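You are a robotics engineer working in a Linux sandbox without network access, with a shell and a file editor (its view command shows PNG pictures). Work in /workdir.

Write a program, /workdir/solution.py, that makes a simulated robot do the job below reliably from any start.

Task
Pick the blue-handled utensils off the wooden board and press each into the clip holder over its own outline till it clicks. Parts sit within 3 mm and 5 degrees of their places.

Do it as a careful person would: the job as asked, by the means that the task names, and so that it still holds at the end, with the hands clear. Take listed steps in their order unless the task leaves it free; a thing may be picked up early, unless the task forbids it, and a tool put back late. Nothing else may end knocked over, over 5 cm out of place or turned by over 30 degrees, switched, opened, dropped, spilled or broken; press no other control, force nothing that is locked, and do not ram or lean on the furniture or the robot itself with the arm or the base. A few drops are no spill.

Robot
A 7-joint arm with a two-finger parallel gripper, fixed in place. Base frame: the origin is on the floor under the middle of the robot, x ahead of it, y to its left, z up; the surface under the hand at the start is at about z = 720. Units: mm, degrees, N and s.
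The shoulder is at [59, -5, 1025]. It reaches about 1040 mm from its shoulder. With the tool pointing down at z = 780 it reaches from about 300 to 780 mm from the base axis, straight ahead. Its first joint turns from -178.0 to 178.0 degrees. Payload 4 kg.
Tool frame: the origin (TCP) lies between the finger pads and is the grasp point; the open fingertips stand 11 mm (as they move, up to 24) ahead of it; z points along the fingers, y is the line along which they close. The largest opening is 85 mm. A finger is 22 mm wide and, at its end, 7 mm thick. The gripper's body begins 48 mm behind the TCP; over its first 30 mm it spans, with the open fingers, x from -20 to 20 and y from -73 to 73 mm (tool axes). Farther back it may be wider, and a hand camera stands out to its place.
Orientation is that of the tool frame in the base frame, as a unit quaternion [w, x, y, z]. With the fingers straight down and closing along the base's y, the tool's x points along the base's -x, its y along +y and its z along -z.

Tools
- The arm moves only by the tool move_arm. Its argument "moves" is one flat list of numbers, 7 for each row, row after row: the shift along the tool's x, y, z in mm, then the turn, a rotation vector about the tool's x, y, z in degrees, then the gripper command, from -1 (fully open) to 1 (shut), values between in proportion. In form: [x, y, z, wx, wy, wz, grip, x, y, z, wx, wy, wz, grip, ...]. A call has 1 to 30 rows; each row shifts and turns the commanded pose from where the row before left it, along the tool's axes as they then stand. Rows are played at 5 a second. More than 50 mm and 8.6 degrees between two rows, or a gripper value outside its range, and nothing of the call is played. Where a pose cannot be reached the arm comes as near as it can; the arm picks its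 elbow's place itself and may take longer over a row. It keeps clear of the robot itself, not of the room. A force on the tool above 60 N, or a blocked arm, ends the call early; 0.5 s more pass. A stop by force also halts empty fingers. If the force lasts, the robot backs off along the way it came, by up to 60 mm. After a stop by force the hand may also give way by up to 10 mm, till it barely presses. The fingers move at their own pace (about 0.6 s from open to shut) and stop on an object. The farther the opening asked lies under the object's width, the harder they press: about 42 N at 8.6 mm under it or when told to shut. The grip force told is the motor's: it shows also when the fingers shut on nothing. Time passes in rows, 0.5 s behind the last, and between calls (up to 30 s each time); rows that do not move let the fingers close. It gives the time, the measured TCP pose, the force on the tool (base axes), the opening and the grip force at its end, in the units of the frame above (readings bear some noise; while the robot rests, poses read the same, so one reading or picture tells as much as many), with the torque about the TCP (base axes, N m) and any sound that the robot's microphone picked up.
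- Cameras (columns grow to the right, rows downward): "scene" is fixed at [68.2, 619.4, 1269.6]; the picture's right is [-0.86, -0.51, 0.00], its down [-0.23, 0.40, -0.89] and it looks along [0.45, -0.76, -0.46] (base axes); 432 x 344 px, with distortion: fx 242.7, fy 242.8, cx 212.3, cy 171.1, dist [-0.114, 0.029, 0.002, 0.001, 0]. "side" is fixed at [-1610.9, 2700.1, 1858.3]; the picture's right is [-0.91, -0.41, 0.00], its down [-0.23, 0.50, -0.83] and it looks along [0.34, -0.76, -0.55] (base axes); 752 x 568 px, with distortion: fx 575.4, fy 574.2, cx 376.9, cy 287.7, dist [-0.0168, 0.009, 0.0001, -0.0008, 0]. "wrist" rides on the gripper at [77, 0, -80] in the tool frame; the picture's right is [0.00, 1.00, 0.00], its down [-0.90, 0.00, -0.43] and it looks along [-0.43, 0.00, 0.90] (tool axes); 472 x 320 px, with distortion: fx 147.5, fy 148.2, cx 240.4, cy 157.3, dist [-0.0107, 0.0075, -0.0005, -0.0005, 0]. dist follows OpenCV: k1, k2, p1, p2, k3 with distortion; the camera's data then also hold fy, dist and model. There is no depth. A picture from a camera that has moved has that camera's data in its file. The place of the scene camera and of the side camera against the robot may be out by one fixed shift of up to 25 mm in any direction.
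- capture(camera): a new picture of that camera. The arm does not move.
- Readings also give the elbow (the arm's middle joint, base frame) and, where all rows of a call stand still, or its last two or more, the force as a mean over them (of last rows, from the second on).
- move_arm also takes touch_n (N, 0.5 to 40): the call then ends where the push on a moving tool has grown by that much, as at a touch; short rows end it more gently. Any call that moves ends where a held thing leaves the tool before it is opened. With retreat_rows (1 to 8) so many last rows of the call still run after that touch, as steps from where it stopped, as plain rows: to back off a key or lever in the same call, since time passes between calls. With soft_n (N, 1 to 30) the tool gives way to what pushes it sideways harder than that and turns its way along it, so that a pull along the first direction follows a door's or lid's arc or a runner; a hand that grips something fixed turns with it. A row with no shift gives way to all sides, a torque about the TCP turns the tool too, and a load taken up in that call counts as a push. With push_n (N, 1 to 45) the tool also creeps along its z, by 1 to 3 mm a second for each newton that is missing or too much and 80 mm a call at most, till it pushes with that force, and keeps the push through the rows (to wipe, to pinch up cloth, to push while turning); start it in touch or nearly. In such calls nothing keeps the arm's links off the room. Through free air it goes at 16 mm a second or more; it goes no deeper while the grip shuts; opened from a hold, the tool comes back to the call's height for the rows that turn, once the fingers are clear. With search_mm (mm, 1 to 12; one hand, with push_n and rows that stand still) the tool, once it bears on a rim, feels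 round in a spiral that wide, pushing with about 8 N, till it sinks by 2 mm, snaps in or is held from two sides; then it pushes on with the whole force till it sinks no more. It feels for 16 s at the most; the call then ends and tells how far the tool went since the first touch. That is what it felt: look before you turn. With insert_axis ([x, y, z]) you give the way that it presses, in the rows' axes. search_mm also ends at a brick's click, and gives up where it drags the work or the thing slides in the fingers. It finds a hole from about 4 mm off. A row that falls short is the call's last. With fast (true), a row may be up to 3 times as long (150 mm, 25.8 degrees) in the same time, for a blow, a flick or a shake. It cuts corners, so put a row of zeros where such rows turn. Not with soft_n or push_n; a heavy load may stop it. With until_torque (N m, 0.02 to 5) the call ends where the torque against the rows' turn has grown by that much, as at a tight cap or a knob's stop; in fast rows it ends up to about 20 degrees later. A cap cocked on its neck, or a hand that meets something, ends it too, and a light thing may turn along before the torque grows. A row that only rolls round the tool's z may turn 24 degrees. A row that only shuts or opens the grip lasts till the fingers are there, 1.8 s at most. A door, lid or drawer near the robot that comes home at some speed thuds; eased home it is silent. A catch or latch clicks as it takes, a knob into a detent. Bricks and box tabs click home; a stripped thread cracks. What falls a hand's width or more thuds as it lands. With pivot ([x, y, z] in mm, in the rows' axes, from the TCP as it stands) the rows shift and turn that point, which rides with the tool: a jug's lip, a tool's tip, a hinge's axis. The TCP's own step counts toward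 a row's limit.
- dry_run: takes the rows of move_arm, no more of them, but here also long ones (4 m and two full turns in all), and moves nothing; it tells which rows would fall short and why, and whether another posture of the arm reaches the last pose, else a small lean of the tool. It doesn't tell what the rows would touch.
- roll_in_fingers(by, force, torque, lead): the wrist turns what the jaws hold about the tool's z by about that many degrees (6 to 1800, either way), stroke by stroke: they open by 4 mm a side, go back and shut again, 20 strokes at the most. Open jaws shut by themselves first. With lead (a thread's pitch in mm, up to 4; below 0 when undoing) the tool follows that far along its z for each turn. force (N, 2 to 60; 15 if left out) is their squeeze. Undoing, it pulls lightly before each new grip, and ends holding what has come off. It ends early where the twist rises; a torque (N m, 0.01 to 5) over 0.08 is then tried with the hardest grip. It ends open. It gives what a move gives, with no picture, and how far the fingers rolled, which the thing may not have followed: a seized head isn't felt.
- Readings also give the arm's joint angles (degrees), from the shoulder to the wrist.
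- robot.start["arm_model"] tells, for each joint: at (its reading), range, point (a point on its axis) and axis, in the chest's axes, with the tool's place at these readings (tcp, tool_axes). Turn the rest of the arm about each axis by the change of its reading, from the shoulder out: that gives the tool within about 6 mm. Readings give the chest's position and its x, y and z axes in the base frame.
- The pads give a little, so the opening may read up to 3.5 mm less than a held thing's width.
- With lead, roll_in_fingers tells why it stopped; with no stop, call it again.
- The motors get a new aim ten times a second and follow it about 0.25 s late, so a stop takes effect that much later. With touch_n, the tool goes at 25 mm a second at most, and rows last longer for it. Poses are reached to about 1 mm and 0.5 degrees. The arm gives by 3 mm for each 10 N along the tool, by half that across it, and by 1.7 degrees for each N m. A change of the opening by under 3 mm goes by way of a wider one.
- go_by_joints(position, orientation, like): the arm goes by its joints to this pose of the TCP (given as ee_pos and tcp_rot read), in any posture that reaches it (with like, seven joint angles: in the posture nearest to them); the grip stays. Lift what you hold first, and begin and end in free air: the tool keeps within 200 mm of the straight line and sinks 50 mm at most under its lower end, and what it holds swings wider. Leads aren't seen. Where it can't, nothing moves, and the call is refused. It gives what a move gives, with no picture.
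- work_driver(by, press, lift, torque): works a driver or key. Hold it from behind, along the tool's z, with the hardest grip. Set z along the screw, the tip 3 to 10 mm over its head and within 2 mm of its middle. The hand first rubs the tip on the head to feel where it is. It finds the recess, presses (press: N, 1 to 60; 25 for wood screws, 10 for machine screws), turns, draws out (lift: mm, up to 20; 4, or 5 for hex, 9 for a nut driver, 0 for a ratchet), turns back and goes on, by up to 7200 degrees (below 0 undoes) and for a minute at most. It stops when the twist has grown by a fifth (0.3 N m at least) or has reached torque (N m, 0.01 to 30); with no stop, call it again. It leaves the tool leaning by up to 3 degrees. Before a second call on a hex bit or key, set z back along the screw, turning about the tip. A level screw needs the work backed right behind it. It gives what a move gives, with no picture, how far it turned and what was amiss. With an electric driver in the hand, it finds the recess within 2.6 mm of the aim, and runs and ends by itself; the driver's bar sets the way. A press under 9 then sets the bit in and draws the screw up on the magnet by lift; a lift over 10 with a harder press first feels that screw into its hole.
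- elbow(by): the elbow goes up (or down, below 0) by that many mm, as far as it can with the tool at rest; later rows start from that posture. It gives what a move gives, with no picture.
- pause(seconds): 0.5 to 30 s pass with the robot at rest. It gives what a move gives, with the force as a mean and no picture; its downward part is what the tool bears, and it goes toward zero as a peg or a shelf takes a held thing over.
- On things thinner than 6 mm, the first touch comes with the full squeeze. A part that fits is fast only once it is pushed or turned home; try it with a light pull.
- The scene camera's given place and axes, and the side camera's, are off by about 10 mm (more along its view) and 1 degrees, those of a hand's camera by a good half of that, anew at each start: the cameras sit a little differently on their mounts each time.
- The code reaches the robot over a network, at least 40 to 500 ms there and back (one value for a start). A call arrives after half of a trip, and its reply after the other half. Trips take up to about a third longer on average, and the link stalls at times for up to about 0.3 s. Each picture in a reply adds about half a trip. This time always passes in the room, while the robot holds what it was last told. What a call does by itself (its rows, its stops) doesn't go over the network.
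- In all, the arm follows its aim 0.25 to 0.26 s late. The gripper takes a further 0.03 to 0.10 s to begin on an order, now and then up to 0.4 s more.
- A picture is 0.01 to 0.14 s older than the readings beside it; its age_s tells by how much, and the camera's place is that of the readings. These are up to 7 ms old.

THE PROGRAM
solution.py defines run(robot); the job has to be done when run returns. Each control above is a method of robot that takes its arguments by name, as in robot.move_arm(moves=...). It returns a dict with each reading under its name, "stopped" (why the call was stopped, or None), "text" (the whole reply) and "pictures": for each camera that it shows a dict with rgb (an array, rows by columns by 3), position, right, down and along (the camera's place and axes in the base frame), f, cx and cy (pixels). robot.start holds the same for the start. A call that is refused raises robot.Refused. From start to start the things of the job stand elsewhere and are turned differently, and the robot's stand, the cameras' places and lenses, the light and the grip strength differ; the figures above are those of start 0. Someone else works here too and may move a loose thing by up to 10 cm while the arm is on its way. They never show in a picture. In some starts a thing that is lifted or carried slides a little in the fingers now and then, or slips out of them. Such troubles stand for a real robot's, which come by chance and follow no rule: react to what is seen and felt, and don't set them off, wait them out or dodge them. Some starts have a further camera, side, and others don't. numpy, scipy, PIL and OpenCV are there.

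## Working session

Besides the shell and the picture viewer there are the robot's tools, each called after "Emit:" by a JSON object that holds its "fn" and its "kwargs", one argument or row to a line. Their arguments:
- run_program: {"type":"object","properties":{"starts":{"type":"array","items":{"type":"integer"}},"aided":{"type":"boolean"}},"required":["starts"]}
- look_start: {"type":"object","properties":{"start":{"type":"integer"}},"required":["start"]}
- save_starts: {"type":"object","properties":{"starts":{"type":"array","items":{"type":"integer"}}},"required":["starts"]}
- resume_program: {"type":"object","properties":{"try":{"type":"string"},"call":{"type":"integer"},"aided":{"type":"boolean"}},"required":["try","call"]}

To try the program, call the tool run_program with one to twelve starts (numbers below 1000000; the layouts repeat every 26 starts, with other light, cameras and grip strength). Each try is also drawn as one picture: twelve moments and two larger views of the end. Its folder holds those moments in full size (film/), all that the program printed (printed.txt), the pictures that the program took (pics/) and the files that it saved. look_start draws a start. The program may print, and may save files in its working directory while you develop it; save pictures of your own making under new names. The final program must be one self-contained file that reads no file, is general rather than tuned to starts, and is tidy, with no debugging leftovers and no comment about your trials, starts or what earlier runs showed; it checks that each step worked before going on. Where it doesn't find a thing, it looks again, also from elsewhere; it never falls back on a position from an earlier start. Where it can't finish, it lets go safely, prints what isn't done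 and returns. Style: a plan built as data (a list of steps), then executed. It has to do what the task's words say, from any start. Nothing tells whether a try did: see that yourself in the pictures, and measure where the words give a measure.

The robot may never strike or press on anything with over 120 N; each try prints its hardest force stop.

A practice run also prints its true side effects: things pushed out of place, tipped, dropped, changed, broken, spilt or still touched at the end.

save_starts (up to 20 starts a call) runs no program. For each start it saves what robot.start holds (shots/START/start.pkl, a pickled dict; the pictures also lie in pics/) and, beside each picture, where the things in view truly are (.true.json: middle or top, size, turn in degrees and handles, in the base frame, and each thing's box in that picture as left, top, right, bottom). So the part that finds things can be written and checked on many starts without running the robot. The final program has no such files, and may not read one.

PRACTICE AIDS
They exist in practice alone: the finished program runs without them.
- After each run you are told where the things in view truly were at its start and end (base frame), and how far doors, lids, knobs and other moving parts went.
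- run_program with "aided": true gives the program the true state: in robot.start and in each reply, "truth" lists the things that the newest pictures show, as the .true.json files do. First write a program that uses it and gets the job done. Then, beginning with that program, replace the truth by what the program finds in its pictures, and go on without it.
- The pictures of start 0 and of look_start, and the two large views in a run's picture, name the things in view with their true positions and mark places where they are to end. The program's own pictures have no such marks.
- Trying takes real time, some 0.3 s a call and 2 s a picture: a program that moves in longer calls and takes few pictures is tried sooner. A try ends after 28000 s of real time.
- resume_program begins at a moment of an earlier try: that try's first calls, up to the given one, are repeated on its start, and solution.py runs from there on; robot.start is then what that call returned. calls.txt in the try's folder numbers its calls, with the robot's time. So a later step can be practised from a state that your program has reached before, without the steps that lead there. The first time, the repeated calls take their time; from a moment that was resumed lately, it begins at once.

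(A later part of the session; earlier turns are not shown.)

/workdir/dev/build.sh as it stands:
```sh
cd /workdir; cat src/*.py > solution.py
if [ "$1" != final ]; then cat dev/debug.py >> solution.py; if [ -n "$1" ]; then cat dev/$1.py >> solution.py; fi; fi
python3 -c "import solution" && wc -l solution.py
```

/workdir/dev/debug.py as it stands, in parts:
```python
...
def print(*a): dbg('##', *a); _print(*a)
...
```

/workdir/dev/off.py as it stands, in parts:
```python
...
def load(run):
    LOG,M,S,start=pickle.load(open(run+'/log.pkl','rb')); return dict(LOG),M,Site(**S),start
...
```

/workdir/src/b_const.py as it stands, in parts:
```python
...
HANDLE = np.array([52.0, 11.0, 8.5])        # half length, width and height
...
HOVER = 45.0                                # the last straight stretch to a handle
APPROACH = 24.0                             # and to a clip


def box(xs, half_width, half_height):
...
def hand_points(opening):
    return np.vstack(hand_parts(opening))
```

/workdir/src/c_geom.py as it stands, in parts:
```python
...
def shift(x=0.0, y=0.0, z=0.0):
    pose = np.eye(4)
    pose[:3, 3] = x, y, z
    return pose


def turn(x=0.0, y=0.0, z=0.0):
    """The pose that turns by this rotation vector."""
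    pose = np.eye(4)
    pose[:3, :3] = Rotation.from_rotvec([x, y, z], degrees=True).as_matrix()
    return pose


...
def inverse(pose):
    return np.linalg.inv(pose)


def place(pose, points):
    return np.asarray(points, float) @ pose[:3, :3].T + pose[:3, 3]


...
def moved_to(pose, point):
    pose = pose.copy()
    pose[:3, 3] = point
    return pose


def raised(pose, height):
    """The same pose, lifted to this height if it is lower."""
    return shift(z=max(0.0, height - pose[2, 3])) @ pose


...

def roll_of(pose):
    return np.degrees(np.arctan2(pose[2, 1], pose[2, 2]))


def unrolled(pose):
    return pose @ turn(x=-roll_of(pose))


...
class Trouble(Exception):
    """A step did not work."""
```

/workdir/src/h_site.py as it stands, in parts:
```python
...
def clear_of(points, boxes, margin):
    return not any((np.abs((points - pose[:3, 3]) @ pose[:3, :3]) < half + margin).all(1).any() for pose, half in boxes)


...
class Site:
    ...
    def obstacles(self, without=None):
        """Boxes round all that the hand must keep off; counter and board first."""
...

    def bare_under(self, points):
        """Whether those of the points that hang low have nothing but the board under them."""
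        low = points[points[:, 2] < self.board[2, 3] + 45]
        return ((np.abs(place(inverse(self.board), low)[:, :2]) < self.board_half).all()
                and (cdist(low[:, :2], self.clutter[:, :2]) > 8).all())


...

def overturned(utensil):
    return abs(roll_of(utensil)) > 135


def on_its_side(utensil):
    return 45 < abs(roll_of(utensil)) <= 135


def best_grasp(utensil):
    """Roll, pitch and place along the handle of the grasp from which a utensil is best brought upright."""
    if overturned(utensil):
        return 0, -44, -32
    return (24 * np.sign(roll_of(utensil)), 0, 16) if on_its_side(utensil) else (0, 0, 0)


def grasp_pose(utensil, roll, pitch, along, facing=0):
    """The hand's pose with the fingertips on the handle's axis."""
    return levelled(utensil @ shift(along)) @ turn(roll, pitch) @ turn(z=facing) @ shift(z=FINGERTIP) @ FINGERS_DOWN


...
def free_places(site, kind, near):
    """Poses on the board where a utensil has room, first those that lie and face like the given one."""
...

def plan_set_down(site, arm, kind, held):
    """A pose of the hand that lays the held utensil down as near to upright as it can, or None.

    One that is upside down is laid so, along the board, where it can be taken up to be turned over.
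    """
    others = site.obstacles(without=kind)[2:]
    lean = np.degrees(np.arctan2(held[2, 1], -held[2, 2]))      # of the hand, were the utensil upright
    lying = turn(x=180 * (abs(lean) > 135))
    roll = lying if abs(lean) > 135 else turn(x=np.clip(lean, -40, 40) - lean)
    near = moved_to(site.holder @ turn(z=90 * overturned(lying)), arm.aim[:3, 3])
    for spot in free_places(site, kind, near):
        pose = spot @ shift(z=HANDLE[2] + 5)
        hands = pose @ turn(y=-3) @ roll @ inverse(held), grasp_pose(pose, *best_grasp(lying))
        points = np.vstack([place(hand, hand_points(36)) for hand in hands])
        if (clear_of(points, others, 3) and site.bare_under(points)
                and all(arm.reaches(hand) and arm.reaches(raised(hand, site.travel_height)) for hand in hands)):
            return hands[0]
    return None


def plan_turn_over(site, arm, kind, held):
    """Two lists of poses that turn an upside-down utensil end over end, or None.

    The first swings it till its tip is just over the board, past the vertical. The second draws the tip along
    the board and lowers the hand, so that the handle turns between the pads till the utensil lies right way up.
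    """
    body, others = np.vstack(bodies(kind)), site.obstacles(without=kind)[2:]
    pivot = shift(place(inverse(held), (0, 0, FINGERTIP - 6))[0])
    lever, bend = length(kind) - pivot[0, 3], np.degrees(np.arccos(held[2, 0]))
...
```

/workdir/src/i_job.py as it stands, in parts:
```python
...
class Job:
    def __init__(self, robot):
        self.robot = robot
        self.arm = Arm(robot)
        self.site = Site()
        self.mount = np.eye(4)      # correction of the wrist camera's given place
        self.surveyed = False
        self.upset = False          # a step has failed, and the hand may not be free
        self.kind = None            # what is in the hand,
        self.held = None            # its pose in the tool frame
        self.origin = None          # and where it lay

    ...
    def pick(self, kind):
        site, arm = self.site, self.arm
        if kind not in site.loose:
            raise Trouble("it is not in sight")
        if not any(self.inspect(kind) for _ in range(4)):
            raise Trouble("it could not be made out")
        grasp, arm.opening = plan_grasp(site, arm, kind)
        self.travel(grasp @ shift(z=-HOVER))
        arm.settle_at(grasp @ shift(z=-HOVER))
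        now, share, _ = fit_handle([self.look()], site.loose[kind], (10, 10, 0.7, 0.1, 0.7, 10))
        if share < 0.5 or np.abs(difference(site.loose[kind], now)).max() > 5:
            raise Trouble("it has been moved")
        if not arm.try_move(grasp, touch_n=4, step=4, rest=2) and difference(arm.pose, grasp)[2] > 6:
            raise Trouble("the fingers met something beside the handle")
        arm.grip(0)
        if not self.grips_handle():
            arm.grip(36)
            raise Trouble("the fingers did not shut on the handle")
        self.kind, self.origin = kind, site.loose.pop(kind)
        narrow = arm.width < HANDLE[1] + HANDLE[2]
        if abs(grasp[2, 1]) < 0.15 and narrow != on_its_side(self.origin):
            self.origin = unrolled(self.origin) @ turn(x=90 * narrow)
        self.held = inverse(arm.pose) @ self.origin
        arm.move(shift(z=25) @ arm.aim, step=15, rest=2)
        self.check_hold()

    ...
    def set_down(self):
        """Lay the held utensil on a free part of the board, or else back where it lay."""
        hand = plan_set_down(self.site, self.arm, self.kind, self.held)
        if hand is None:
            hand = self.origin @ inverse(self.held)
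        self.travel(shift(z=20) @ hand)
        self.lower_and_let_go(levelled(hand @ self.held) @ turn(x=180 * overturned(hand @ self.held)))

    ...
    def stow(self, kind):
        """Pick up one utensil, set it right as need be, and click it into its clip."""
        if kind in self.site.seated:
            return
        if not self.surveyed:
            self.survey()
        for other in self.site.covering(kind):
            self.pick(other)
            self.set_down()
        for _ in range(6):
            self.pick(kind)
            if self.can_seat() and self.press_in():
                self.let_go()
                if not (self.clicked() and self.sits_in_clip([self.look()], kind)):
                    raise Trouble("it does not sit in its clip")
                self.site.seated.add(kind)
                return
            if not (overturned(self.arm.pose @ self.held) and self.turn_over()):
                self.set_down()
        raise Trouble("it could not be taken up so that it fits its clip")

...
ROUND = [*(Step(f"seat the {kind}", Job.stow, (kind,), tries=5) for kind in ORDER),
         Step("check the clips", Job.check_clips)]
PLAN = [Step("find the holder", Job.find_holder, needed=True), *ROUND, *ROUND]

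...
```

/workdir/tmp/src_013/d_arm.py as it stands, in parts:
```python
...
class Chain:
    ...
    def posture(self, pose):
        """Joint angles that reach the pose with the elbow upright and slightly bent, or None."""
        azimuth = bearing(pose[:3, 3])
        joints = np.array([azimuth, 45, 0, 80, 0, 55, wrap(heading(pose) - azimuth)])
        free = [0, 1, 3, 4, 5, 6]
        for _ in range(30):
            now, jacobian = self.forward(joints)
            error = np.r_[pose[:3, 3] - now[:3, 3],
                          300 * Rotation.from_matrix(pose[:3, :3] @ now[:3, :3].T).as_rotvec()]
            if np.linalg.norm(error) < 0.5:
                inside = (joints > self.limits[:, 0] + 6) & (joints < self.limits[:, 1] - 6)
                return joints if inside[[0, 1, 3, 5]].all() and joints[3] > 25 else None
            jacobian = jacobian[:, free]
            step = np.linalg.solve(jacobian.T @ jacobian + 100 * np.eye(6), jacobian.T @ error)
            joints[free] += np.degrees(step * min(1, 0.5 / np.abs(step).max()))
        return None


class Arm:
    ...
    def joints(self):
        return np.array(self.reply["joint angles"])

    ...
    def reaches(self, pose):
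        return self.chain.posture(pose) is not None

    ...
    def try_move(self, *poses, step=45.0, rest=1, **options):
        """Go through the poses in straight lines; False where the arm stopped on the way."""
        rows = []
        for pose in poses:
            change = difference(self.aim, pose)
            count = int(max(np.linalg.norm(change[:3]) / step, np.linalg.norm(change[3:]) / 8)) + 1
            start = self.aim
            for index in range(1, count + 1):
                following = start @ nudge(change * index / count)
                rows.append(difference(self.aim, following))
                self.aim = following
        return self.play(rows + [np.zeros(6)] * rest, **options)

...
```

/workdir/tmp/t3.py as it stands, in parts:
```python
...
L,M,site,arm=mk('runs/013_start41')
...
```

View /workdir/runs/014_start37/film.png

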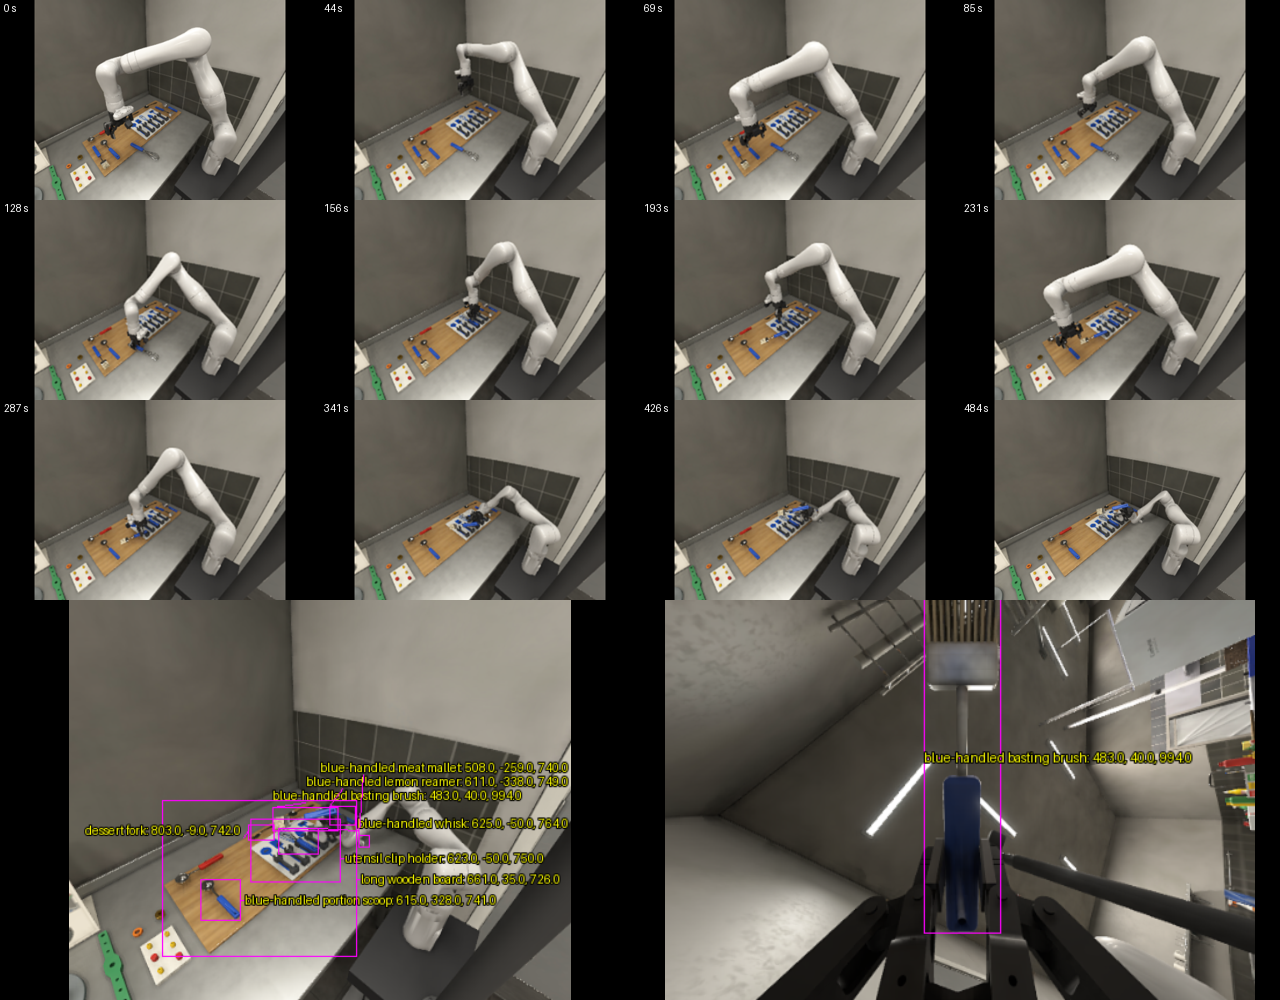

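```bash
cd /workdir; python3 - <<'E'
def sub(f,a,b):
    s=open(f).read(); assert s.count(a)==1,(f,a,s.count(a)); open(f,'w').write(s.replace(a,b))
A='src/d_arm.py'; H='src/h_site.py'; J='src/i_job.py'
sub(A,'''"""Joint angles that reach the pose with the elbow upright and slightly bent, or None."""''','''"""Joint angles that reach the pose with the elbow upright and neither it nor the wrist straight, or None."""''')
sub(A,'and joints[3] > 25 else None','and joints[3] > 25 and joints[5] > 15 else None')
sub(A,'''        rows = []
        for pose in poses:
''','''        if any(lean_of(pose) > MOST_LEAN for pose in poses):
            raise Trouble("the hand would lean so far that the arm might meet the counter")
        rows = []
        for pose in poses:
''')
sub('src/b_const.py','''APPROACH = 24.0                             # and to a clip
''','''APPROACH = 24.0                             # and to a clip
MOST_LEAN = 75.0                            # of the hand from the vertical
''')
sub('src/c_geom.py','''def roll_of(pose):''','''def lean_of(hand):
    return np.degrees(np.arccos(np.clip(-hand[2, 2], -1, 1)))


def roll_of(pose):''')
s=open(H).read()
a=s.index('def plan_set_down'); b=s.index('def plan_turn_over')
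s=s[:a]+'''def plan_set_down(site, arm, kind, held):
    """A pose of the hand that lays the held utensil on a free place, as near to upright as it can, or None.

    One that is upside down stays so; where there is room, it is laid ready to be taken up and turned over.
    """
    others = site.obstacles(without=kind)[2:]
    lean = np.degrees(np.arctan2(held[2, 1], -held[2, 2]))      # of the hand, were the utensil upright
    if abs(lean) > 135:
        ways = [(180, 90, best_grasp(turn(x=180))), (180, 0, (0, 0, 0))]
    else:
        ways = [(np.clip(lean, -most, most) - lean, 0, (0, 0, 0)) for most in (40, 0)]
    for roll, facing, next_grasp in ways:
        for spot in free_places(site, kind, moved_to(site.holder @ turn(z=facing), arm.aim[:3, 3])):
            pose = spot @ shift(z=HANDLE[2] + 5)
            hands = pose @ turn(y=-3) @ turn(x=roll) @ inverse(held), grasp_pose(pose, *next_grasp)
            points = np.vstack([place(hand, hand_points(36)) for hand in hands])
            if (clear_of(points, others, 3) and site.bare_under(points)
                    and all(arm.reaches(hand) and arm.reaches(raised(hand, site.travel_height)) for hand in hands)):
                return hands[0]
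    return None


'''+s[b:]
open(H,'w').write(s)
sub(H,'''    def bare_under(''','''    def must_wait(self, kind):
        """Turning a utensil over takes room, so the others go first."""
        upside_down = [other for other, pose in self.loose.items() if overturned(pose)]
        return kind in upside_down and len(upside_down) < len(self.loose)

    def bare_under(''')
sub(H,'''def overturned(utensil):
    return abs(roll_of(utensil)) > 135


def on_its_side(utensil):
    return 45 < abs(roll_of(utensil)) <= 135


''','')
sub('src/c_geom.py','''def unrolled(pose):''','''def overturned(pose):
    return abs(roll_of(pose)) > 135


def on_its_side(pose):
    return 45 < abs(roll_of(pose)) <= 135


def unrolled(pose):''')
sub(J,'''        self.origin = None          # and where it lay''','''        self.origin = None          # and the hand's pose when it was taken up''')
sub(J,'''        self.kind, self.origin = kind, site.loose.pop(kind)
        narrow = arm.width < HANDLE[1] + HANDLE[2]
        if abs(grasp[2, 1]) < 0.15 and narrow != on_its_side(self.origin):
            self.origin = unrolled(self.origin) @ turn(x=90 * narrow)
        self.held = inverse(arm.pose) @ self.origin
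''','''        utensil, narrow = site.loose.pop(kind), arm.width < HANDLE[1] + HANDLE[2]
        if abs(grasp[2, 1]) < 0.15 and narrow != on_its_side(utensil):
            utensil = unrolled(utensil) @ turn(x=90 * narrow)
        self.kind, self.held, self.origin = kind, inverse(arm.pose) @ utensil, arm.pose
''')
sub(J,'hand = self.origin @ inverse(self.held)','hand = self.origin')
sub(J,'''        for _ in range(6):
            self.pick(kind)
''','''        for _ in range(6):
            if self.site.must_wait(kind):
                return
            self.pick(kind)
''')
sub(J,'*ROUND, *ROUND]','*ROUND * 3]')
E
sh dev/build.sh; python3 tmp/t3.py | cut -c1-200 | tail -15
```

```text
1315 solution.py
meat mallet [-57.2 240.4   2.5   0.    0.   89.9] [-45.9  -0.   14.4  -0.  -44.   -0. ] 36 | [ 46.  236.9 159.4   0.    0.  -45.1] [-70.9 354.4  52.1  -0.   -0.  134.9] [0.4 0.1 1.7]
lemon reamer [-57.2 240.4   2.5   0.    0.   89.9] [-45.9  -0.   14.4  -0.  -44.   -0. ] 36 | [ 34.8 228.1 132.4   0.    0.  -45.1] [-71.2 334.6  49.2  -0.   -0.  134.9] [0.3 0.1 2.3]
whisk [-57.2 240.4   2.5   0.    0.   89.9] [-45.9  -0.   14.4  -0.  -44.   -0. ] 36 | [ 55.3 247.6 174.1   0.    0.  -45.1] [-70.8 374.3  56.9  -0.   -0.  134.9] [0.2 0.1 1.5]
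basting brush [-57.2 240.4   2.5   0.    0.   89.9] [-45.9  -0.   14.4  -0.  -44.   -0. ] 36 | [ 46.5 236.5 156.9   0.    0.  -45.1] [-70.9 354.4  42.3  -0.   -0.  134.9] [0.3 0.1 2.1]
portion scoop [-57.2 240.4   2.5   0.    0.   89.9] [-45.9  -0.   14.4  -0.  -44.   -0. ] 36 | [ 42.3 240.7 147.5   0.    0.  -45.1] [-71.  354.5  54.5  -0.   -0.  134.9] [0.2 0.1 2.3]
meat mallet [-58.2 240.2   2.5   0.    0.   90. ] [-45.9   0.   14.4  -0.  -44.   -0. ] 36 | [ 44.9 237.1 159.4   0.    0.  -45. ] [-72.3 354.3  52.1  -0.   -0.  135. ] [0.4 0.1 2.4]
lemon reamer [-58.2 240.2   2.5   0.    0.   90. ] [-45.9   0.   14.4  -0.  -44.   -0. ] 36 | [-78.2 218.4 132.4  -0.   -0.  -90. ] [-78.2 368.6  49.2  -0.    0.   90. ] [0.3 0.1 0.2]
whisk [-58.2 240.2   2.5   0.    0.   90. ] [-45.9   0.   14.4  -0.  -44.   -0. ] 36 | [-58.2 371.1 174.1   0.    0.   90. ] [-58.2 192.3  56.9   0.    0.  -90. ] [0.3 0.1 6.6]
basting brush [-58.2 240.2   2.5   0.    0.   90. ] [-45.9   0.   14.4  -0.  -44.   -0. ] 36 | [ 45.4 236.6 156.9   0.    0.  -45. ] [-72.3 354.3  42.3  -0.   -0.  135. ] [0.3 0.1 2.4]
portion scoop [-58.2 240.2   2.5   0.    0.   90. ] [-45.9   0.   14.4  -0.  -44.   -0. ] 36 | [ 41.2 240.8 147.5   0.    0.  -45. ] [-72.3 354.3  54.5  -0.   -0.  135. ] [0.2 0.1 2.3]
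meat mallet [-58.2 240.2   2.5   0.    0.   90. ] [-45.9   0.   14.4  -0.  -44.   -0. ] 36 | [-58.2 222.6 159.4  -0.   -0.  -90. ] [-58.2 388.4  52.1   0.   -0.   90. ] [0.3 0.1 0.2]
lemon reamer [-58.2 240.2   2.5   0.    0.   90. ] [-45.9   0.   14.4  -0.  -44.   -0. ] 36 | [-58.2 218.4 132.4  -0.   -0.  -90. ] [-58.2 368.6  49.2   0.   -0.   90. ] [0.3 0.1 0.2]
whisk [-58.2 240.2   2.5   0.    0.   90. ] [-45.9   0.   14.4  -0.  -44.   -0. ] 36 | [-78.2 229.4 174.1  -0.   -0.  -90. ] [-78.2 408.2  56.9   0.   -0.   90. ] [0.4 0.1 0.2]
basting brush [-58.2 240.2   2.5   0.    0.   90. ] [-45.9   0.   14.4  -0.  -44.   -0. ] 36 | [-58.2 221.9 156.9  -0.   -0.  -90. ] [-58.2 388.4  42.3   0.   -0.   90. ] [0.2 0.1 0.2]
portion scoop [-58.2 240.2   2.5   0.    0.   90. ] [-45.9   0.   14.4  -0.  -44.   -0. ] 36 | [-58.3 227.9 147.5  -0.   -0.  -90. ] [-58.2 388.5  54.5   0.   -0.   90. ] [0.2 0.1 0.3]
```

Emit:
{"fn": "resume_program", "kwargs": {
  "try": "013_start37",
  "call": 83
}}

```text
start 37: the program ran to its end; ended at 865 s after 387 calls; force stops 0; side effects: none; picture: runs/015_start37/film.png
truly, at the start (base frame, mm): blue-handled portion scoop middle [615.0, 328.0, 741.0], turned -87.0 degrees; blue-handled basting brush middle [620.0, 404.0, 740.0], turned 88.0 degrees; blue-handled whisk middle [438.0, 175.0, 741.0], turned 102.0 degrees; blue-handled lemon reamer middle [609.0, -338.0, 749.0], turned -87.0 degrees; blue-handled meat mallet middle [625.0, -263.0, 744.0], turned 92.0 degrees; small end plug middle [533.0, 509.0, 735.0], turned 0.0 degrees; rinse nozzle middle [579.0, 509.0, 735.0], turned 0.0 degrees; rinse nozzle middle [625.0, 509.0, 735.0], turned 0.0 degrees; rinse nozzle middle [533.0, 561.0, 735.0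], turned 0.0 degrees; rinse nozzle block middle [579.0, 535.0, 726.0], turned -90.0 degrees; small end plug middle [579.0, 561.0, 735.0], turned 0.0 degrees; rinse nozzle middle [625.0, 561.0, 735.0], turned 0.0 degrees; red-handled portion scoop middle [795.0, 310.0, 741.0], turned 4.0 degrees; long wooden board middle [660.0, 35.0, 726.0], turned -90.0 degrees; brass thumb nut middle [715.0, 500.0, 729.0], turned 0.0 degrees; utensil clip holder middle [625.0, -55.0, 750.0], turned -90.0 degrees
truly, at the end (base frame, mm): blue-handled portion scoop middle [611.0, 65.0, 758.0], turned -90.0 degrees; blue-handled basting brush middle [616.0, 5.0, 764.0], turned -90.0 degrees; blue-handled whisk middle [626.0, -55.0, 764.0], turned -90.0 degrees; blue-handled lemon reamer middle [604.0, -115.0, 764.0], turned -90.0 degrees; blue-handled meat mallet middle [617.0, -175.0, 764.0], turned -90.0 degrees; utensil clip holder middle [625.0, -55.0, 750.0], turned -90.0 degrees; long wooden board middle [660.0, 35.0, 726.0], turned -90.0 degrees; dessert fork middle [802.0, -10.0, 742.0], turned 93.0 degrees; red-handled portion scoop middle [795.0, 310.0, 741.0], turned 4.0 degrees
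seat the basting brush: it has been moved
seat the basting brush: the handle is not between the fingers
All five utensils sit in their clips.
```

```bash
cd /workdir; cut -c1-190 runs/015_start37/dbg.txt | grep -v "stop: None  " | sed -n '8,100p'
```

```text
[36] survey {'mallet': '(52,-206,4 h-178 p1 r-0)', 'reamer': '(-55,-285,7 h3 p5 r-0)', 'brush': '(-70,155,21 h65 p-9 r0)', 'scoop': '(-56,381,4 h3 p4 r-0)'} walls ['(36,-382,-19 h-90 p0 r0)'
[41] inspect basting brush True (-70,157,23 h65 p-9 r-0) 2s
   grasp [ 0.   0.  16.5 -0.   0.  -0. ] 36 0s
[50] held [ -0.1   0.  -17.1   0.    9.    0. ] share 0.93 w 21.9
[52] held [  0.    0.  -17.    0.    8.2   0. ] share 0.9 w 21.9
[65] held [ -0.1   0.  -17.    0.    9.2   0. ] share 0.99 w 21.9
[79] held [ -0.    0.  -16.5   0.   10.3   0. ] share 1.03 w 21.9
[79] pressed False [   0.5    0.9   25.9 -179.8   -0.5    1.6] F [ 0.3  0.1 -1.3]
[79] turn over False (-62,61,67 h0 p9 r-180) 0s
   [81] stop: stopped in row 10: the force on the tool changed by as much   [562.5 166.2 758.9] F [-0.2 -0.3  0.1] M [0.0, 0.0, 0.0] w 21.9 
[84] set down (-73,221,68 h0 p14 r180) 2s
[89] inspect portion scoop True (-56,381,6 h3 p3 r-0) 3s
   grasp [ 0.   0.  16.5 -0.  -0.   0. ] 36 0s
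[97] held [ -0.8   0.  -18.3   0.   -2.9  -0. ] share 0.79 w 22.1
[99] held [ -1.8   0.  -18.4   0.   -3.2  -0. ] share 0.97 w 22.1
   [109] stop: None snap [565.7  64.9 780.7] F [-1.6 -2.1  4.3] M [0.06, 0.22, 0.02] w 22.1 
[110] pressed True [-1.7 -0.3 -0.7  0.   0.3  0.1] F [-0.8 -1.7  6.2]
[113] sits portion scoop True
[118] inspect lemon reamer True (-55,-284,7 h3 p5 r-0) 3s
   grasp [ 0.   0.  16.5 -0.   0.   0. ] 36 0s
[126] held [ -2.3   0.  -16.1   0.   -6.1  -0. ] share 1.03 w 22.3
[128] held [ -3.2   0.  -16.6   0.   -5.2  -0. ] share 0.8 w 22.3
   [136] stop: None snap [ 567.3 -115.3  778.9] F [-0.1 -1.8  2.4] M [0.05, 0.29, -0.03] w 22.3 
[137] pressed True [-2.4  1.1 -0.4  0.   0.4  0.2] F [-1.2 -2.8  6.3]
[140] sits lemon reamer True
[145] inspect meat mallet True (50,-206,5 h-178 p2 r-0) 2s
   grasp [-0.   0.  16.5 -0.  -0.   0. ] 36 0s
[154] held [  1.7   0.  -19.5   0.   -0.7  -0. ] share 0.92 w 21.9
[157] held [ -0.9   0.  -20.5   0.   -1.5  -0. ] share 0.97 w 21.9
   [164] stop: None snap [ 565.6 -175.5  783.7] F [-0.9  1.6 -0.3] M [0.16, 0.01, -0.06] w 21.9 
[167] pressed True [-0.7  1.4  0.2  0.3 -0.1  0.3] F [-3.3  2.7 10.2]
[170] sits meat mallet True
[175] sits lemon reamer True
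[175] sits meat mallet True
[175] sits whisk True
[175] sits portion scoop True
[192] survey {'brush': '(-59,221,2 h0 p-0 r-180)'} walls ['(35,-383,-19 h-90 p0 r0)', '(38,682,-19 h90 p0 r0)'] board (37,89,-7 h-0 p0 r0) [174.  408.8] 8s
[197] inspect basting brush True (-59,221,2 h-0 p-0 r-180) 1s
   grasp [-45.5   1.3  16.3  -4.  -40.   -0. ] 36 0s
## seat the basting brush: it has been moved
[214] holder again [624.7 -55.7 737.8] 0.3 mount [  1.5 -10.3   0.6   0.2   0.1   0.1]
[231] survey {'brush': '(-37,290,1 h1 p-0 r180)'} walls ['(34,-384,-19 h-90 p0 r0)', '(39,685,-19 h90 p0 r0)'] board (36,88,-7 h-0 p0 r0) [174.8 408.8] 11s
[236] inspect basting brush True (-37,290,3 h2 p-0 r-180) 2s
   grasp [-45.2   0.   13.9  -0.  -44.   -0. ] 36 0s
   [241] stop: stopped in row 13: the force on the tool changed by as much   [540.4 233.  756.3] F [-0.3  0.2 -0.1] M [-0.03, 0.01, 0.02] w 35.6 
## seat the basting brush: the handle is not between the fingers
[256] holder again [624.5 -55.6 738. ] 0.2 mount [  2.2 -10.5   0.4   0.1  -0.    0.1]
[273] survey {'brush': '(-40,290,2 h2 p-0 r-0)'} walls ['(34,-383,-19 h-90 p0 r0)', '(38,684,-19 h90 p0 r0)'] board (36,89,-7 h-0 p0 r0) [174.8 408.8] 6s
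[278] inspect basting brush True (-40,290,3 h2 p-0 r0) 1s
   grasp [ 0.   0.  16.5 -0.  -0.   0. ] 36 0s
[286] held [  0.1   0.  -17.8   0.    0.4   0. ] share 1.11 w 21.7
[288] held [  0.5   0.  -17.8   0.    0.3   0. ] share 1.21 w 21.7
[303] held [  0.6   0.  -17.2   0.    1.    0. ] share 1.16 w 21.7
[318] held [  1.3   0.  -17.2   0.    3.7   0. ] share 1.03 w 21.7
[318] pressed False [  -1.2   -1.3   24.2 -179.9    0.5    4.5] F [ 0.1  0.  -1.3]
[318] turn over False (-63,59,66 h-0 p1 r-180) 0s
   [320] stop: stopped in row 9: the force on the tool changed by as much a  [565.2 181.1 760.7] F [-0.3  0.1  0.3] M [-0.06, -0.01, -0.02] w 21.7 
[323] set down (-58,231,70 h89 p7 r-180) 0s
[328] inspect basting brush True (-58,241,4 h89 p-1 r-180) 1s
   grasp [-43.8   0.   12.8  -0.  -44.   -0. ] 36 0s
[336] held [  19.3    0.   -40.  -167.7   -0.    65.4] share 0.98 w 21.7
   [339] stop: stopped in row 15: the force on the tool changed by as much   [647.5 202.4 904.5] F [-0.5  0.4  0.6] M [-0.07, -0.1, 0.01] w 21.7 
   [341] stop: stopped in row 7: the force on the tool changed by as much a  [553.7 296.5 758.4] F [ 0.6  0.3 -0.1] M [0.04, 0.1, 0.03] w 21.7 
[344] turn over True (-70,352,70 h135 p0 r180) 2s
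[349] inspect basting brush False (-44,327,3 h-45 p-1 r-0) 1s
[354] inspect basting brush True (-43,327,4 h-45 p0 r-0) 1s
   grasp [-0.   0.  16.5 -0.  -0.   0. ] 36 0s
[363] held [ -0.8   0.  -18.5   0.    0.1   0. ] share 0.92 w 21.9
[365] held [ -0.8   0.  -17.8   0.    0.2   0. ] share 1.1 w 21.9
   [373] stop: None snap [564.8   4.6 781.2] F [-1.4  0.4  4.6] M [-0.04, 0.11, 0.01] w 21.9 
[374] pressed True [-0.3 -0.2  0.9 -0.   0.1  0.2] F [-2.6  1.5  8.6]
[377] sits basting brush True
[382] sits whisk True
[382] sits lemon reamer True
[382] sits basting brush True
[382] sits portion scoop True
[382] sits meat mallet True
[387] sits whisk True
[387] sits lemon reamer True
[387] sits portion scoop True
[387] sits basting brush True
[387] sits meat mallet True
## All five utensils sit in their clips.
calls 387 time 864.3 cpu 85 max J3 54.1 elbow-wall 176
```

View /workdir/runs/015_start37/film.png

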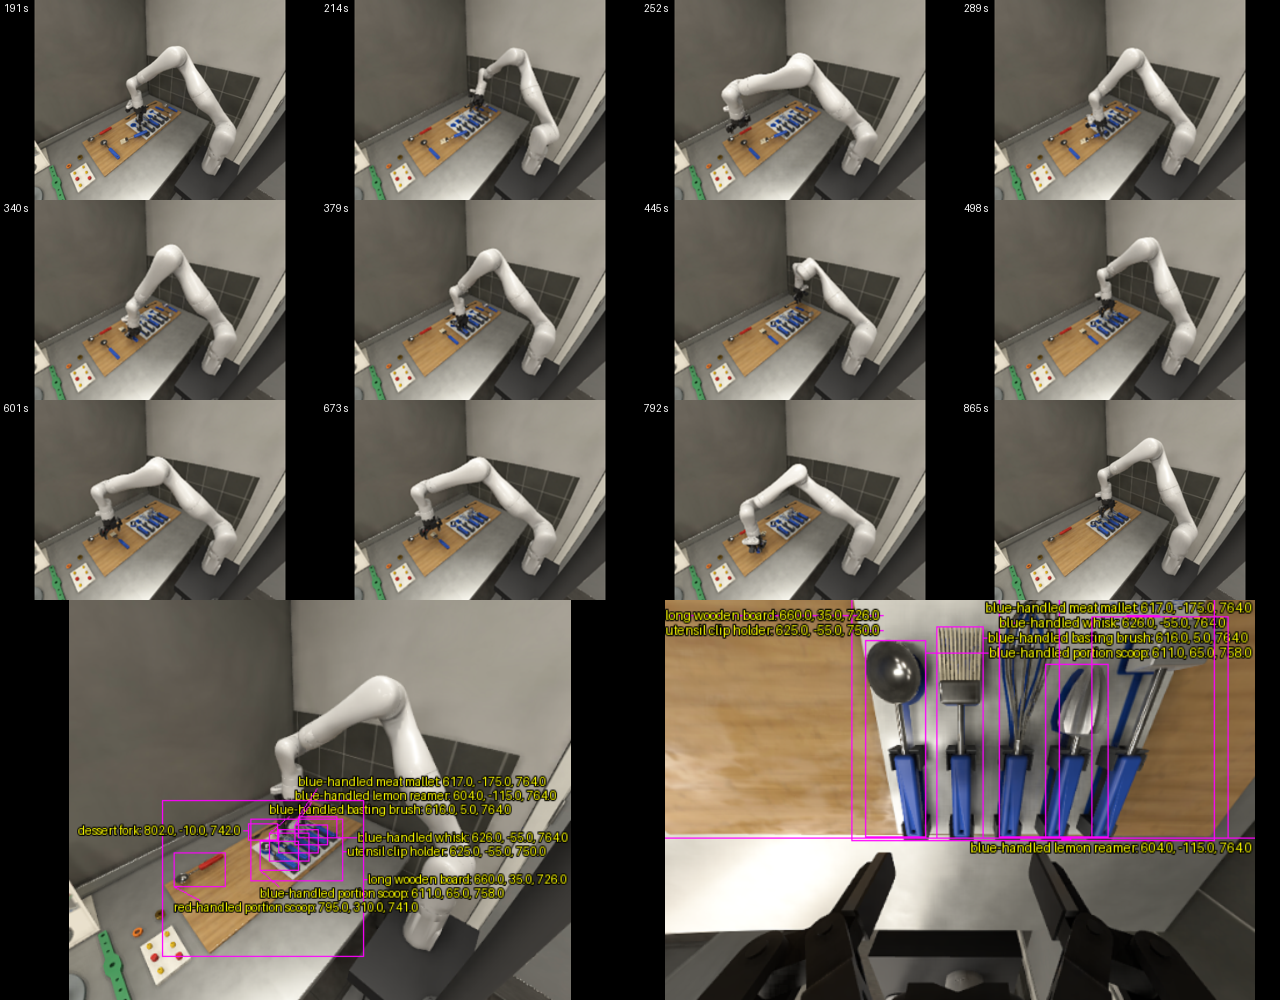

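```bash
cd /workdir; cat > tmp/t1.py <<'E'
exec(open('dev/off.py').read())
for run in ['runs/015_start37','runs/013_start39']:
    L,M,site,start=load(run)
    print(' '.join(f"{n}:{r['joint angles'][2]:.0f}/{r['joint angles'][6]:.0f}/{place(inverse(site.holder),r['elbow'])[1]:.0f}" for n,r in L.items() if n<200))
E
python3 tmp/t1.py
```

```text
1:-4/26/77 4:0/7/24 6:-8/49/27 8:15/-23/168 10:-13/28/-99 12:8/-40/23 14:-1/4/23 17:-2/12/-9 19:-2/-1/47 22:-2/-38/208 24:-2/-17/103 26:0/8/22 28:2/32/-69 30:-4/33/-91 32:1/12/21 34:8/-14/137 36:12/-33/245 39:-13/48/71 41:-14/41/83 46:-12/45/70 50:-12/44/73 52:4/4/67 65:4/4/63 79:3/4/64 87:7/-21/214 89:7/-29/264 93:6/-26/246 97:6/-26/249 99:5/-2/100 113:5/-3/101 116:10/23/-24 118:10/31/-74 122:4/38/-128 126:3/38/-130 128:6/16/5 140:6/16/5 143:47/-136/40 145:45/-134/-35 150:46/-137/-5 154:45/-137/-4 157:6/23/-27 170:5/23/-31 173:5/16/8 175:5/3/64 178:4/-34/218 180:4/-13/116 182:6/12/37 184:9/35/-53 186:2/37/-75 188:6/16/35 190:13/-10/148 192:19/-29/260 195:12/-14/186 197:11/-5/141
1:19/-136/200 4:-1/14/64 6:-5/63/78 8:17/-8/210 10:-9/28/-48 12:8/-37/53 14:2/15/68 17:3/-23/262 19:3/-2/169 21:3/20/71 23:4/37/-31 25:-1/36/-48 27:1/21/65 29:7/1/179 31:12/-20/290 35:-31/154/197 37:-32/160/138 41:-30/161/188 45:-30/161/189 48:8/18/78 59:8/18/81 63:44/-159/219 65:44/-167/271 70:42/-164/243 74:42/-164/235 77:7/12/112 90:8/12/112 93:-27/95/203 95:-25/96/258 100:-24/97/229 104:-24/96/234 106:8/9/151 118:9/8/154 121:57/-113/144 123:56/-114/61 128:45/-114/-52 132:44/-116/-61 135:17/26/66 150:17/26/68 153:43/-128/57 155:42/-131/-35 160:41/-133/-2 164:40/-135/-10 167:22/30/28 180:22/28/28 183:21/30/84 185:21/19/155 188:20/29/80 190:22/20/150
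```

Emit:
{"fn": "resume_program", "kwargs": {
  "try": "013_start32",
  "call": 221
}}

```text
start 32: the program ran to its end; ended at 771 s after 239 calls; force stops 0; side effects: none; picture: runs/016_start32/film.png
truly, at the start (base frame, mm): blue-handled portion scoop middle [665.0, 278.0, 741.0], turned -87.0 degrees; blue-handled basting brush middle [670.0, 354.0, 740.0], turned 88.0 degrees; blue-handled whisk middle [460.0, 132.0, 741.0], turned 99.0 degrees; blue-handled lemon reamer middle [659.0, -388.0, 749.0], turned -87.0 degrees; blue-handled meat mallet middle [675.0, -313.0, 744.0], turned 92.0 degrees; utensil clip holder middle [675.0, -105.0, 750.0], turned -90.0 degrees; long wooden board middle [710.0, -15.0, 726.0], turned -90.0 degrees
truly, at the end (base frame, mm): blue-handled portion scoop middle [662.0, 15.0, 758.0], turned -90.0 degrees; blue-handled basting brush middle [667.0, -45.0, 764.0], turned -90.0 degrees; blue-handled whisk middle [677.0, -105.0, 764.0], turned -90.0 degrees; blue-handled lemon reamer middle [655.0, -165.0, 764.0], turned -90.0 degrees; blue-handled meat mallet middle [667.0, -225.0, 764.0], turned -90.0 degrees; utensil clip holder middle [675.0, -105.0, 750.0], turned -90.0 degrees; long wooden board middle [710.0, -15.0, 726.0], turned -90.0 degrees; dessert fork middle [852.0, -60.0, 742.0], turned 93.0 degrees; soup spoon middle [845.0, -310.0, 738.0], turned 84.0 degrees; red-handled portion scoop middle [845.0, 260.0, 741.0], turned 4.0 degrees
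seat the basting brush: the handle is not between the fingers
All five utensils sit in their clips.
```

```bash
cd /workdir; ls; wc -l src/*; cat dev/build.sh; cat src/a_head.py src/b_const.py src/c_geom.py
```

```text
dev
pics
runs
shots
solution.py
src
start0
tmp
   18 src/a_head.py
   76 src/b_const.py
   96 src/c_geom.py
  149 src/d_arm.py
  106 src/e_view.py
  148 src/f_holder.py
  101 src/g_utensil.py
  213 src/h_site.py
  338 src/i_job.py
 1245 total
cd /workdir; cat src/*.py > solution.py
if [ "$1" != final ]; then cat dev/debug.py >> solution.py; if [ -n "$1" ]; then cat dev/$1.py >> solution.py; fi; fi
python3 -c "import solution" && wc -l solution.py
"""Pick up the blue-handled utensils and click each into the clip over its own outline.

Lengths are in mm, angles in degrees, forces in N. A pose is a 4 x 4 matrix.
Utensil frame: origin in the middle of the handle, x toward the head, z up.
Holder frame: origin in the middle of the plate's top face, x toward the outlines' heads, z up.
"""
from dataclasses import dataclass, field
from functools import cache
from itertools import product
from typing import Callable, NamedTuple

import cv2
import numpy as np
from scipy.ndimage import gaussian_filter, map_coordinates
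from scipy.optimize import least_squares, linear_sum_assignment
from scipy.spatial.distance import cdist
from scipy.spatial.transform import Rotation


# ---------------------------------------------------------------- sizes of the things

FULL_OPENING = 85.0
HANDLE = np.array([52.0, 11.0, 8.5])        # half length, width and height
HANDLE_ROUNDING = 5.0
BLUE_FRINGE = 0.45                          # px by which blue ends short of a handle's outline
GREY_RIM = 1.8                              # the lower rim of its ends shines grey
PLATE = np.array([130.0, 155.0])            # half sizes of the holder's plate
PLATE_THICKNESS = 7.0
BOARD_THICKNESS = 12.0
PLATE_HEIGHT = 740.0                        # first guess: counter, board and plate
SLOTS = [(-60.0, 60.5 * index, 24.5) for index in range(-2, 3)]     # seated handles, holder frame
FINGERTIP = 23.5                            # how far the nearly shut fingers reach beyond the TCP
TRAVEL_HEIGHT = 100.0                       # of the TCP over the plate
HOVER = 45.0                                # the last straight stretch to a handle
APPROACH = 24.0                             # and to a clip
MOST_LEAN = 75.0                            # of the hand from the vertical


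def box(xs, half_width, half_height):
    return np.array(list(product(xs, (-half_width, half_width), (-half_height, half_height))), float)


def spindle(profile):
    """Points of a round body along x, from pairs of x and radius."""
    angles = np.radians(np.arange(0, 360, 22.5))
    return np.array([(x, r * np.cos(a), r * np.sin(a)) for x, r in profile for a in angles])


def ball():
    tilts = np.radians(np.arange(-90, 91, 22.5))
    return spindle(zip(np.sin(tilts), np.cos(tilts)))


HEADS = {
    "meat mallet": box((128, 156), 22, 14),
    "lemon reamer": spindle([(71, 4), (75, 17), (84, 20.5), (100, 19), (115, 13.5), (126, 7), (132, 1)]),
    "whisk": spindle([(62, 4), (100, 11), (125, 17), (148, 20), (164, 16.5), (173, 9), (176, 2)]),
    "basting brush": box((100, 157), 19, 4),
    "portion scoop": 24 * ball()[ball()[:, 2] < 1e-6] + (124, 0, 3),
}
NECKS = {kind: box((HANDLE[0], head[:, 0].min()), 3.5, 2) for kind, head in HEADS.items()}
HANDLE_POINTS = np.unique(np.round(np.vstack([signs * (HANDLE - HANDLE_ROUNDING * (1 - np.abs(ball())))
                                              for signs in product((-1, 1), repeat=3)]), 3), axis=0)
CLIP = [box((-57, -36), 16, 14.5) - (0, 0, 10), box((-36, 36), 4.5, 8) - (0, 0, 16.5),
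        box((36, 57), 16, 14.5) - (0, 0, 10)]       # two pockets and a rail, in the seated utensil's frame


def bodies(kind):
    return HANDLE_POINTS, NECKS[kind], HEADS[kind]


def length(kind):
    """From the middle of the handle to the head's tip."""
    return HEADS[kind][:, 0].max()


def hand_parts(opening):
    """The hand's convex parts, as points on their rims in the tool frame; pads and links come first."""
    gap, tip = opening / 2, np.interp(opening, (30, 60, 85), (24, 20, 11))
    knuckle = np.interp(opening, (34, 85), (66, 73))
    pad = [(gap, tip), (gap + 7, tip), (gap + 13, tip - 38), (gap, tip - 38)]
    link = [(gap, tip - 38), (gap + 13, tip - 38), (gap + 32, tip - 49), (knuckle, -70), (knuckle, -90), (5, -80)]
    profiles = [(xs, np.array(profile) * (side, 1)) for side in (-1, 1)
                for xs, profile in (((-11, 0, 11), pad), ((-20, 0, 20), link))]
    profiles.append(((-20, 0, 20), np.array(list(product((-40, 40), (-48, -90))))))
    profiles.append(((-65, -30, 0, 50, 100), np.array(list(product((-47, 47), (-75, -280))))))
    return [np.array([(x, y, z) for x in xs for y, z in np.r_[profile, rim(profile, profile, 5.0)[0]]])
            for xs, profile in profiles]



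@cache
def hand_points(opening):
    return np.vstack(hand_parts(opening))

# ---------------------------------------------------------------- geometry

def shift(x=0.0, y=0.0, z=0.0):
    pose = np.eye(4)
    pose[:3, 3] = x, y, z
    return pose


def turn(x=0.0, y=0.0, z=0.0):
    """The pose that turns by this rotation vector."""
    pose = np.eye(4)
    pose[:3, :3] = Rotation.from_rotvec([x, y, z], degrees=True).as_matrix()
    return pose


def nudge(six):
    return shift(*six[:3]) @ turn(*six[3:])


def inverse(pose):
    return np.linalg.inv(pose)


def place(pose, points):
    return np.asarray(points, float) @ pose[:3, :3].T + pose[:3, 3]


def difference(start, end):
    """Shift and rotation vector from one pose to another, along the first one's axes."""
    step = inverse(start) @ end
    return np.r_[step[:3, 3], Rotation.from_matrix(step[:3, :3]).as_rotvec(degrees=True)]


def moved_to(pose, point):
    pose = pose.copy()
    pose[:3, 3] = point
    return pose


def raised(pose, height):
    """The same pose, lifted to this height if it is lower."""
    return shift(z=max(0.0, height - pose[2, 3])) @ pose


def bearing(vector):
    return np.degrees(np.arctan2(vector[1], vector[0]))


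def heading(pose):
    return bearing(pose[:3, 0])


def lean_of(hand):
    return np.degrees(np.arccos(np.clip(-hand[2, 2], -1, 1)))


def roll_of(pose):
    return np.degrees(np.arctan2(pose[2, 1], pose[2, 2]))


def overturned(pose):
    return abs(roll_of(pose)) > 135


def on_its_side(pose):
    return 45 < abs(roll_of(pose)) <= 135


def unrolled(pose):
    return pose @ turn(x=-roll_of(pose))


def levelled(pose):
    return shift(*pose[:3, 3]) @ turn(z=heading(pose))


def wrap(angle):
    return (angle + 180) % 360 - 180


def unit(vectors):
    return vectors / (np.linalg.norm(vectors, axis=-1, keepdims=True) + 1e-9)


def grid(xs, ys, z=0.0):
    x, y = np.meshgrid(xs, ys, indexing="ij")
    return np.stack([x, y, np.full(x.shape, float(z))], -1)


FINGERS_DOWN = turn(x=180)


class Trouble(Exception):
    """A step did not work."""
```

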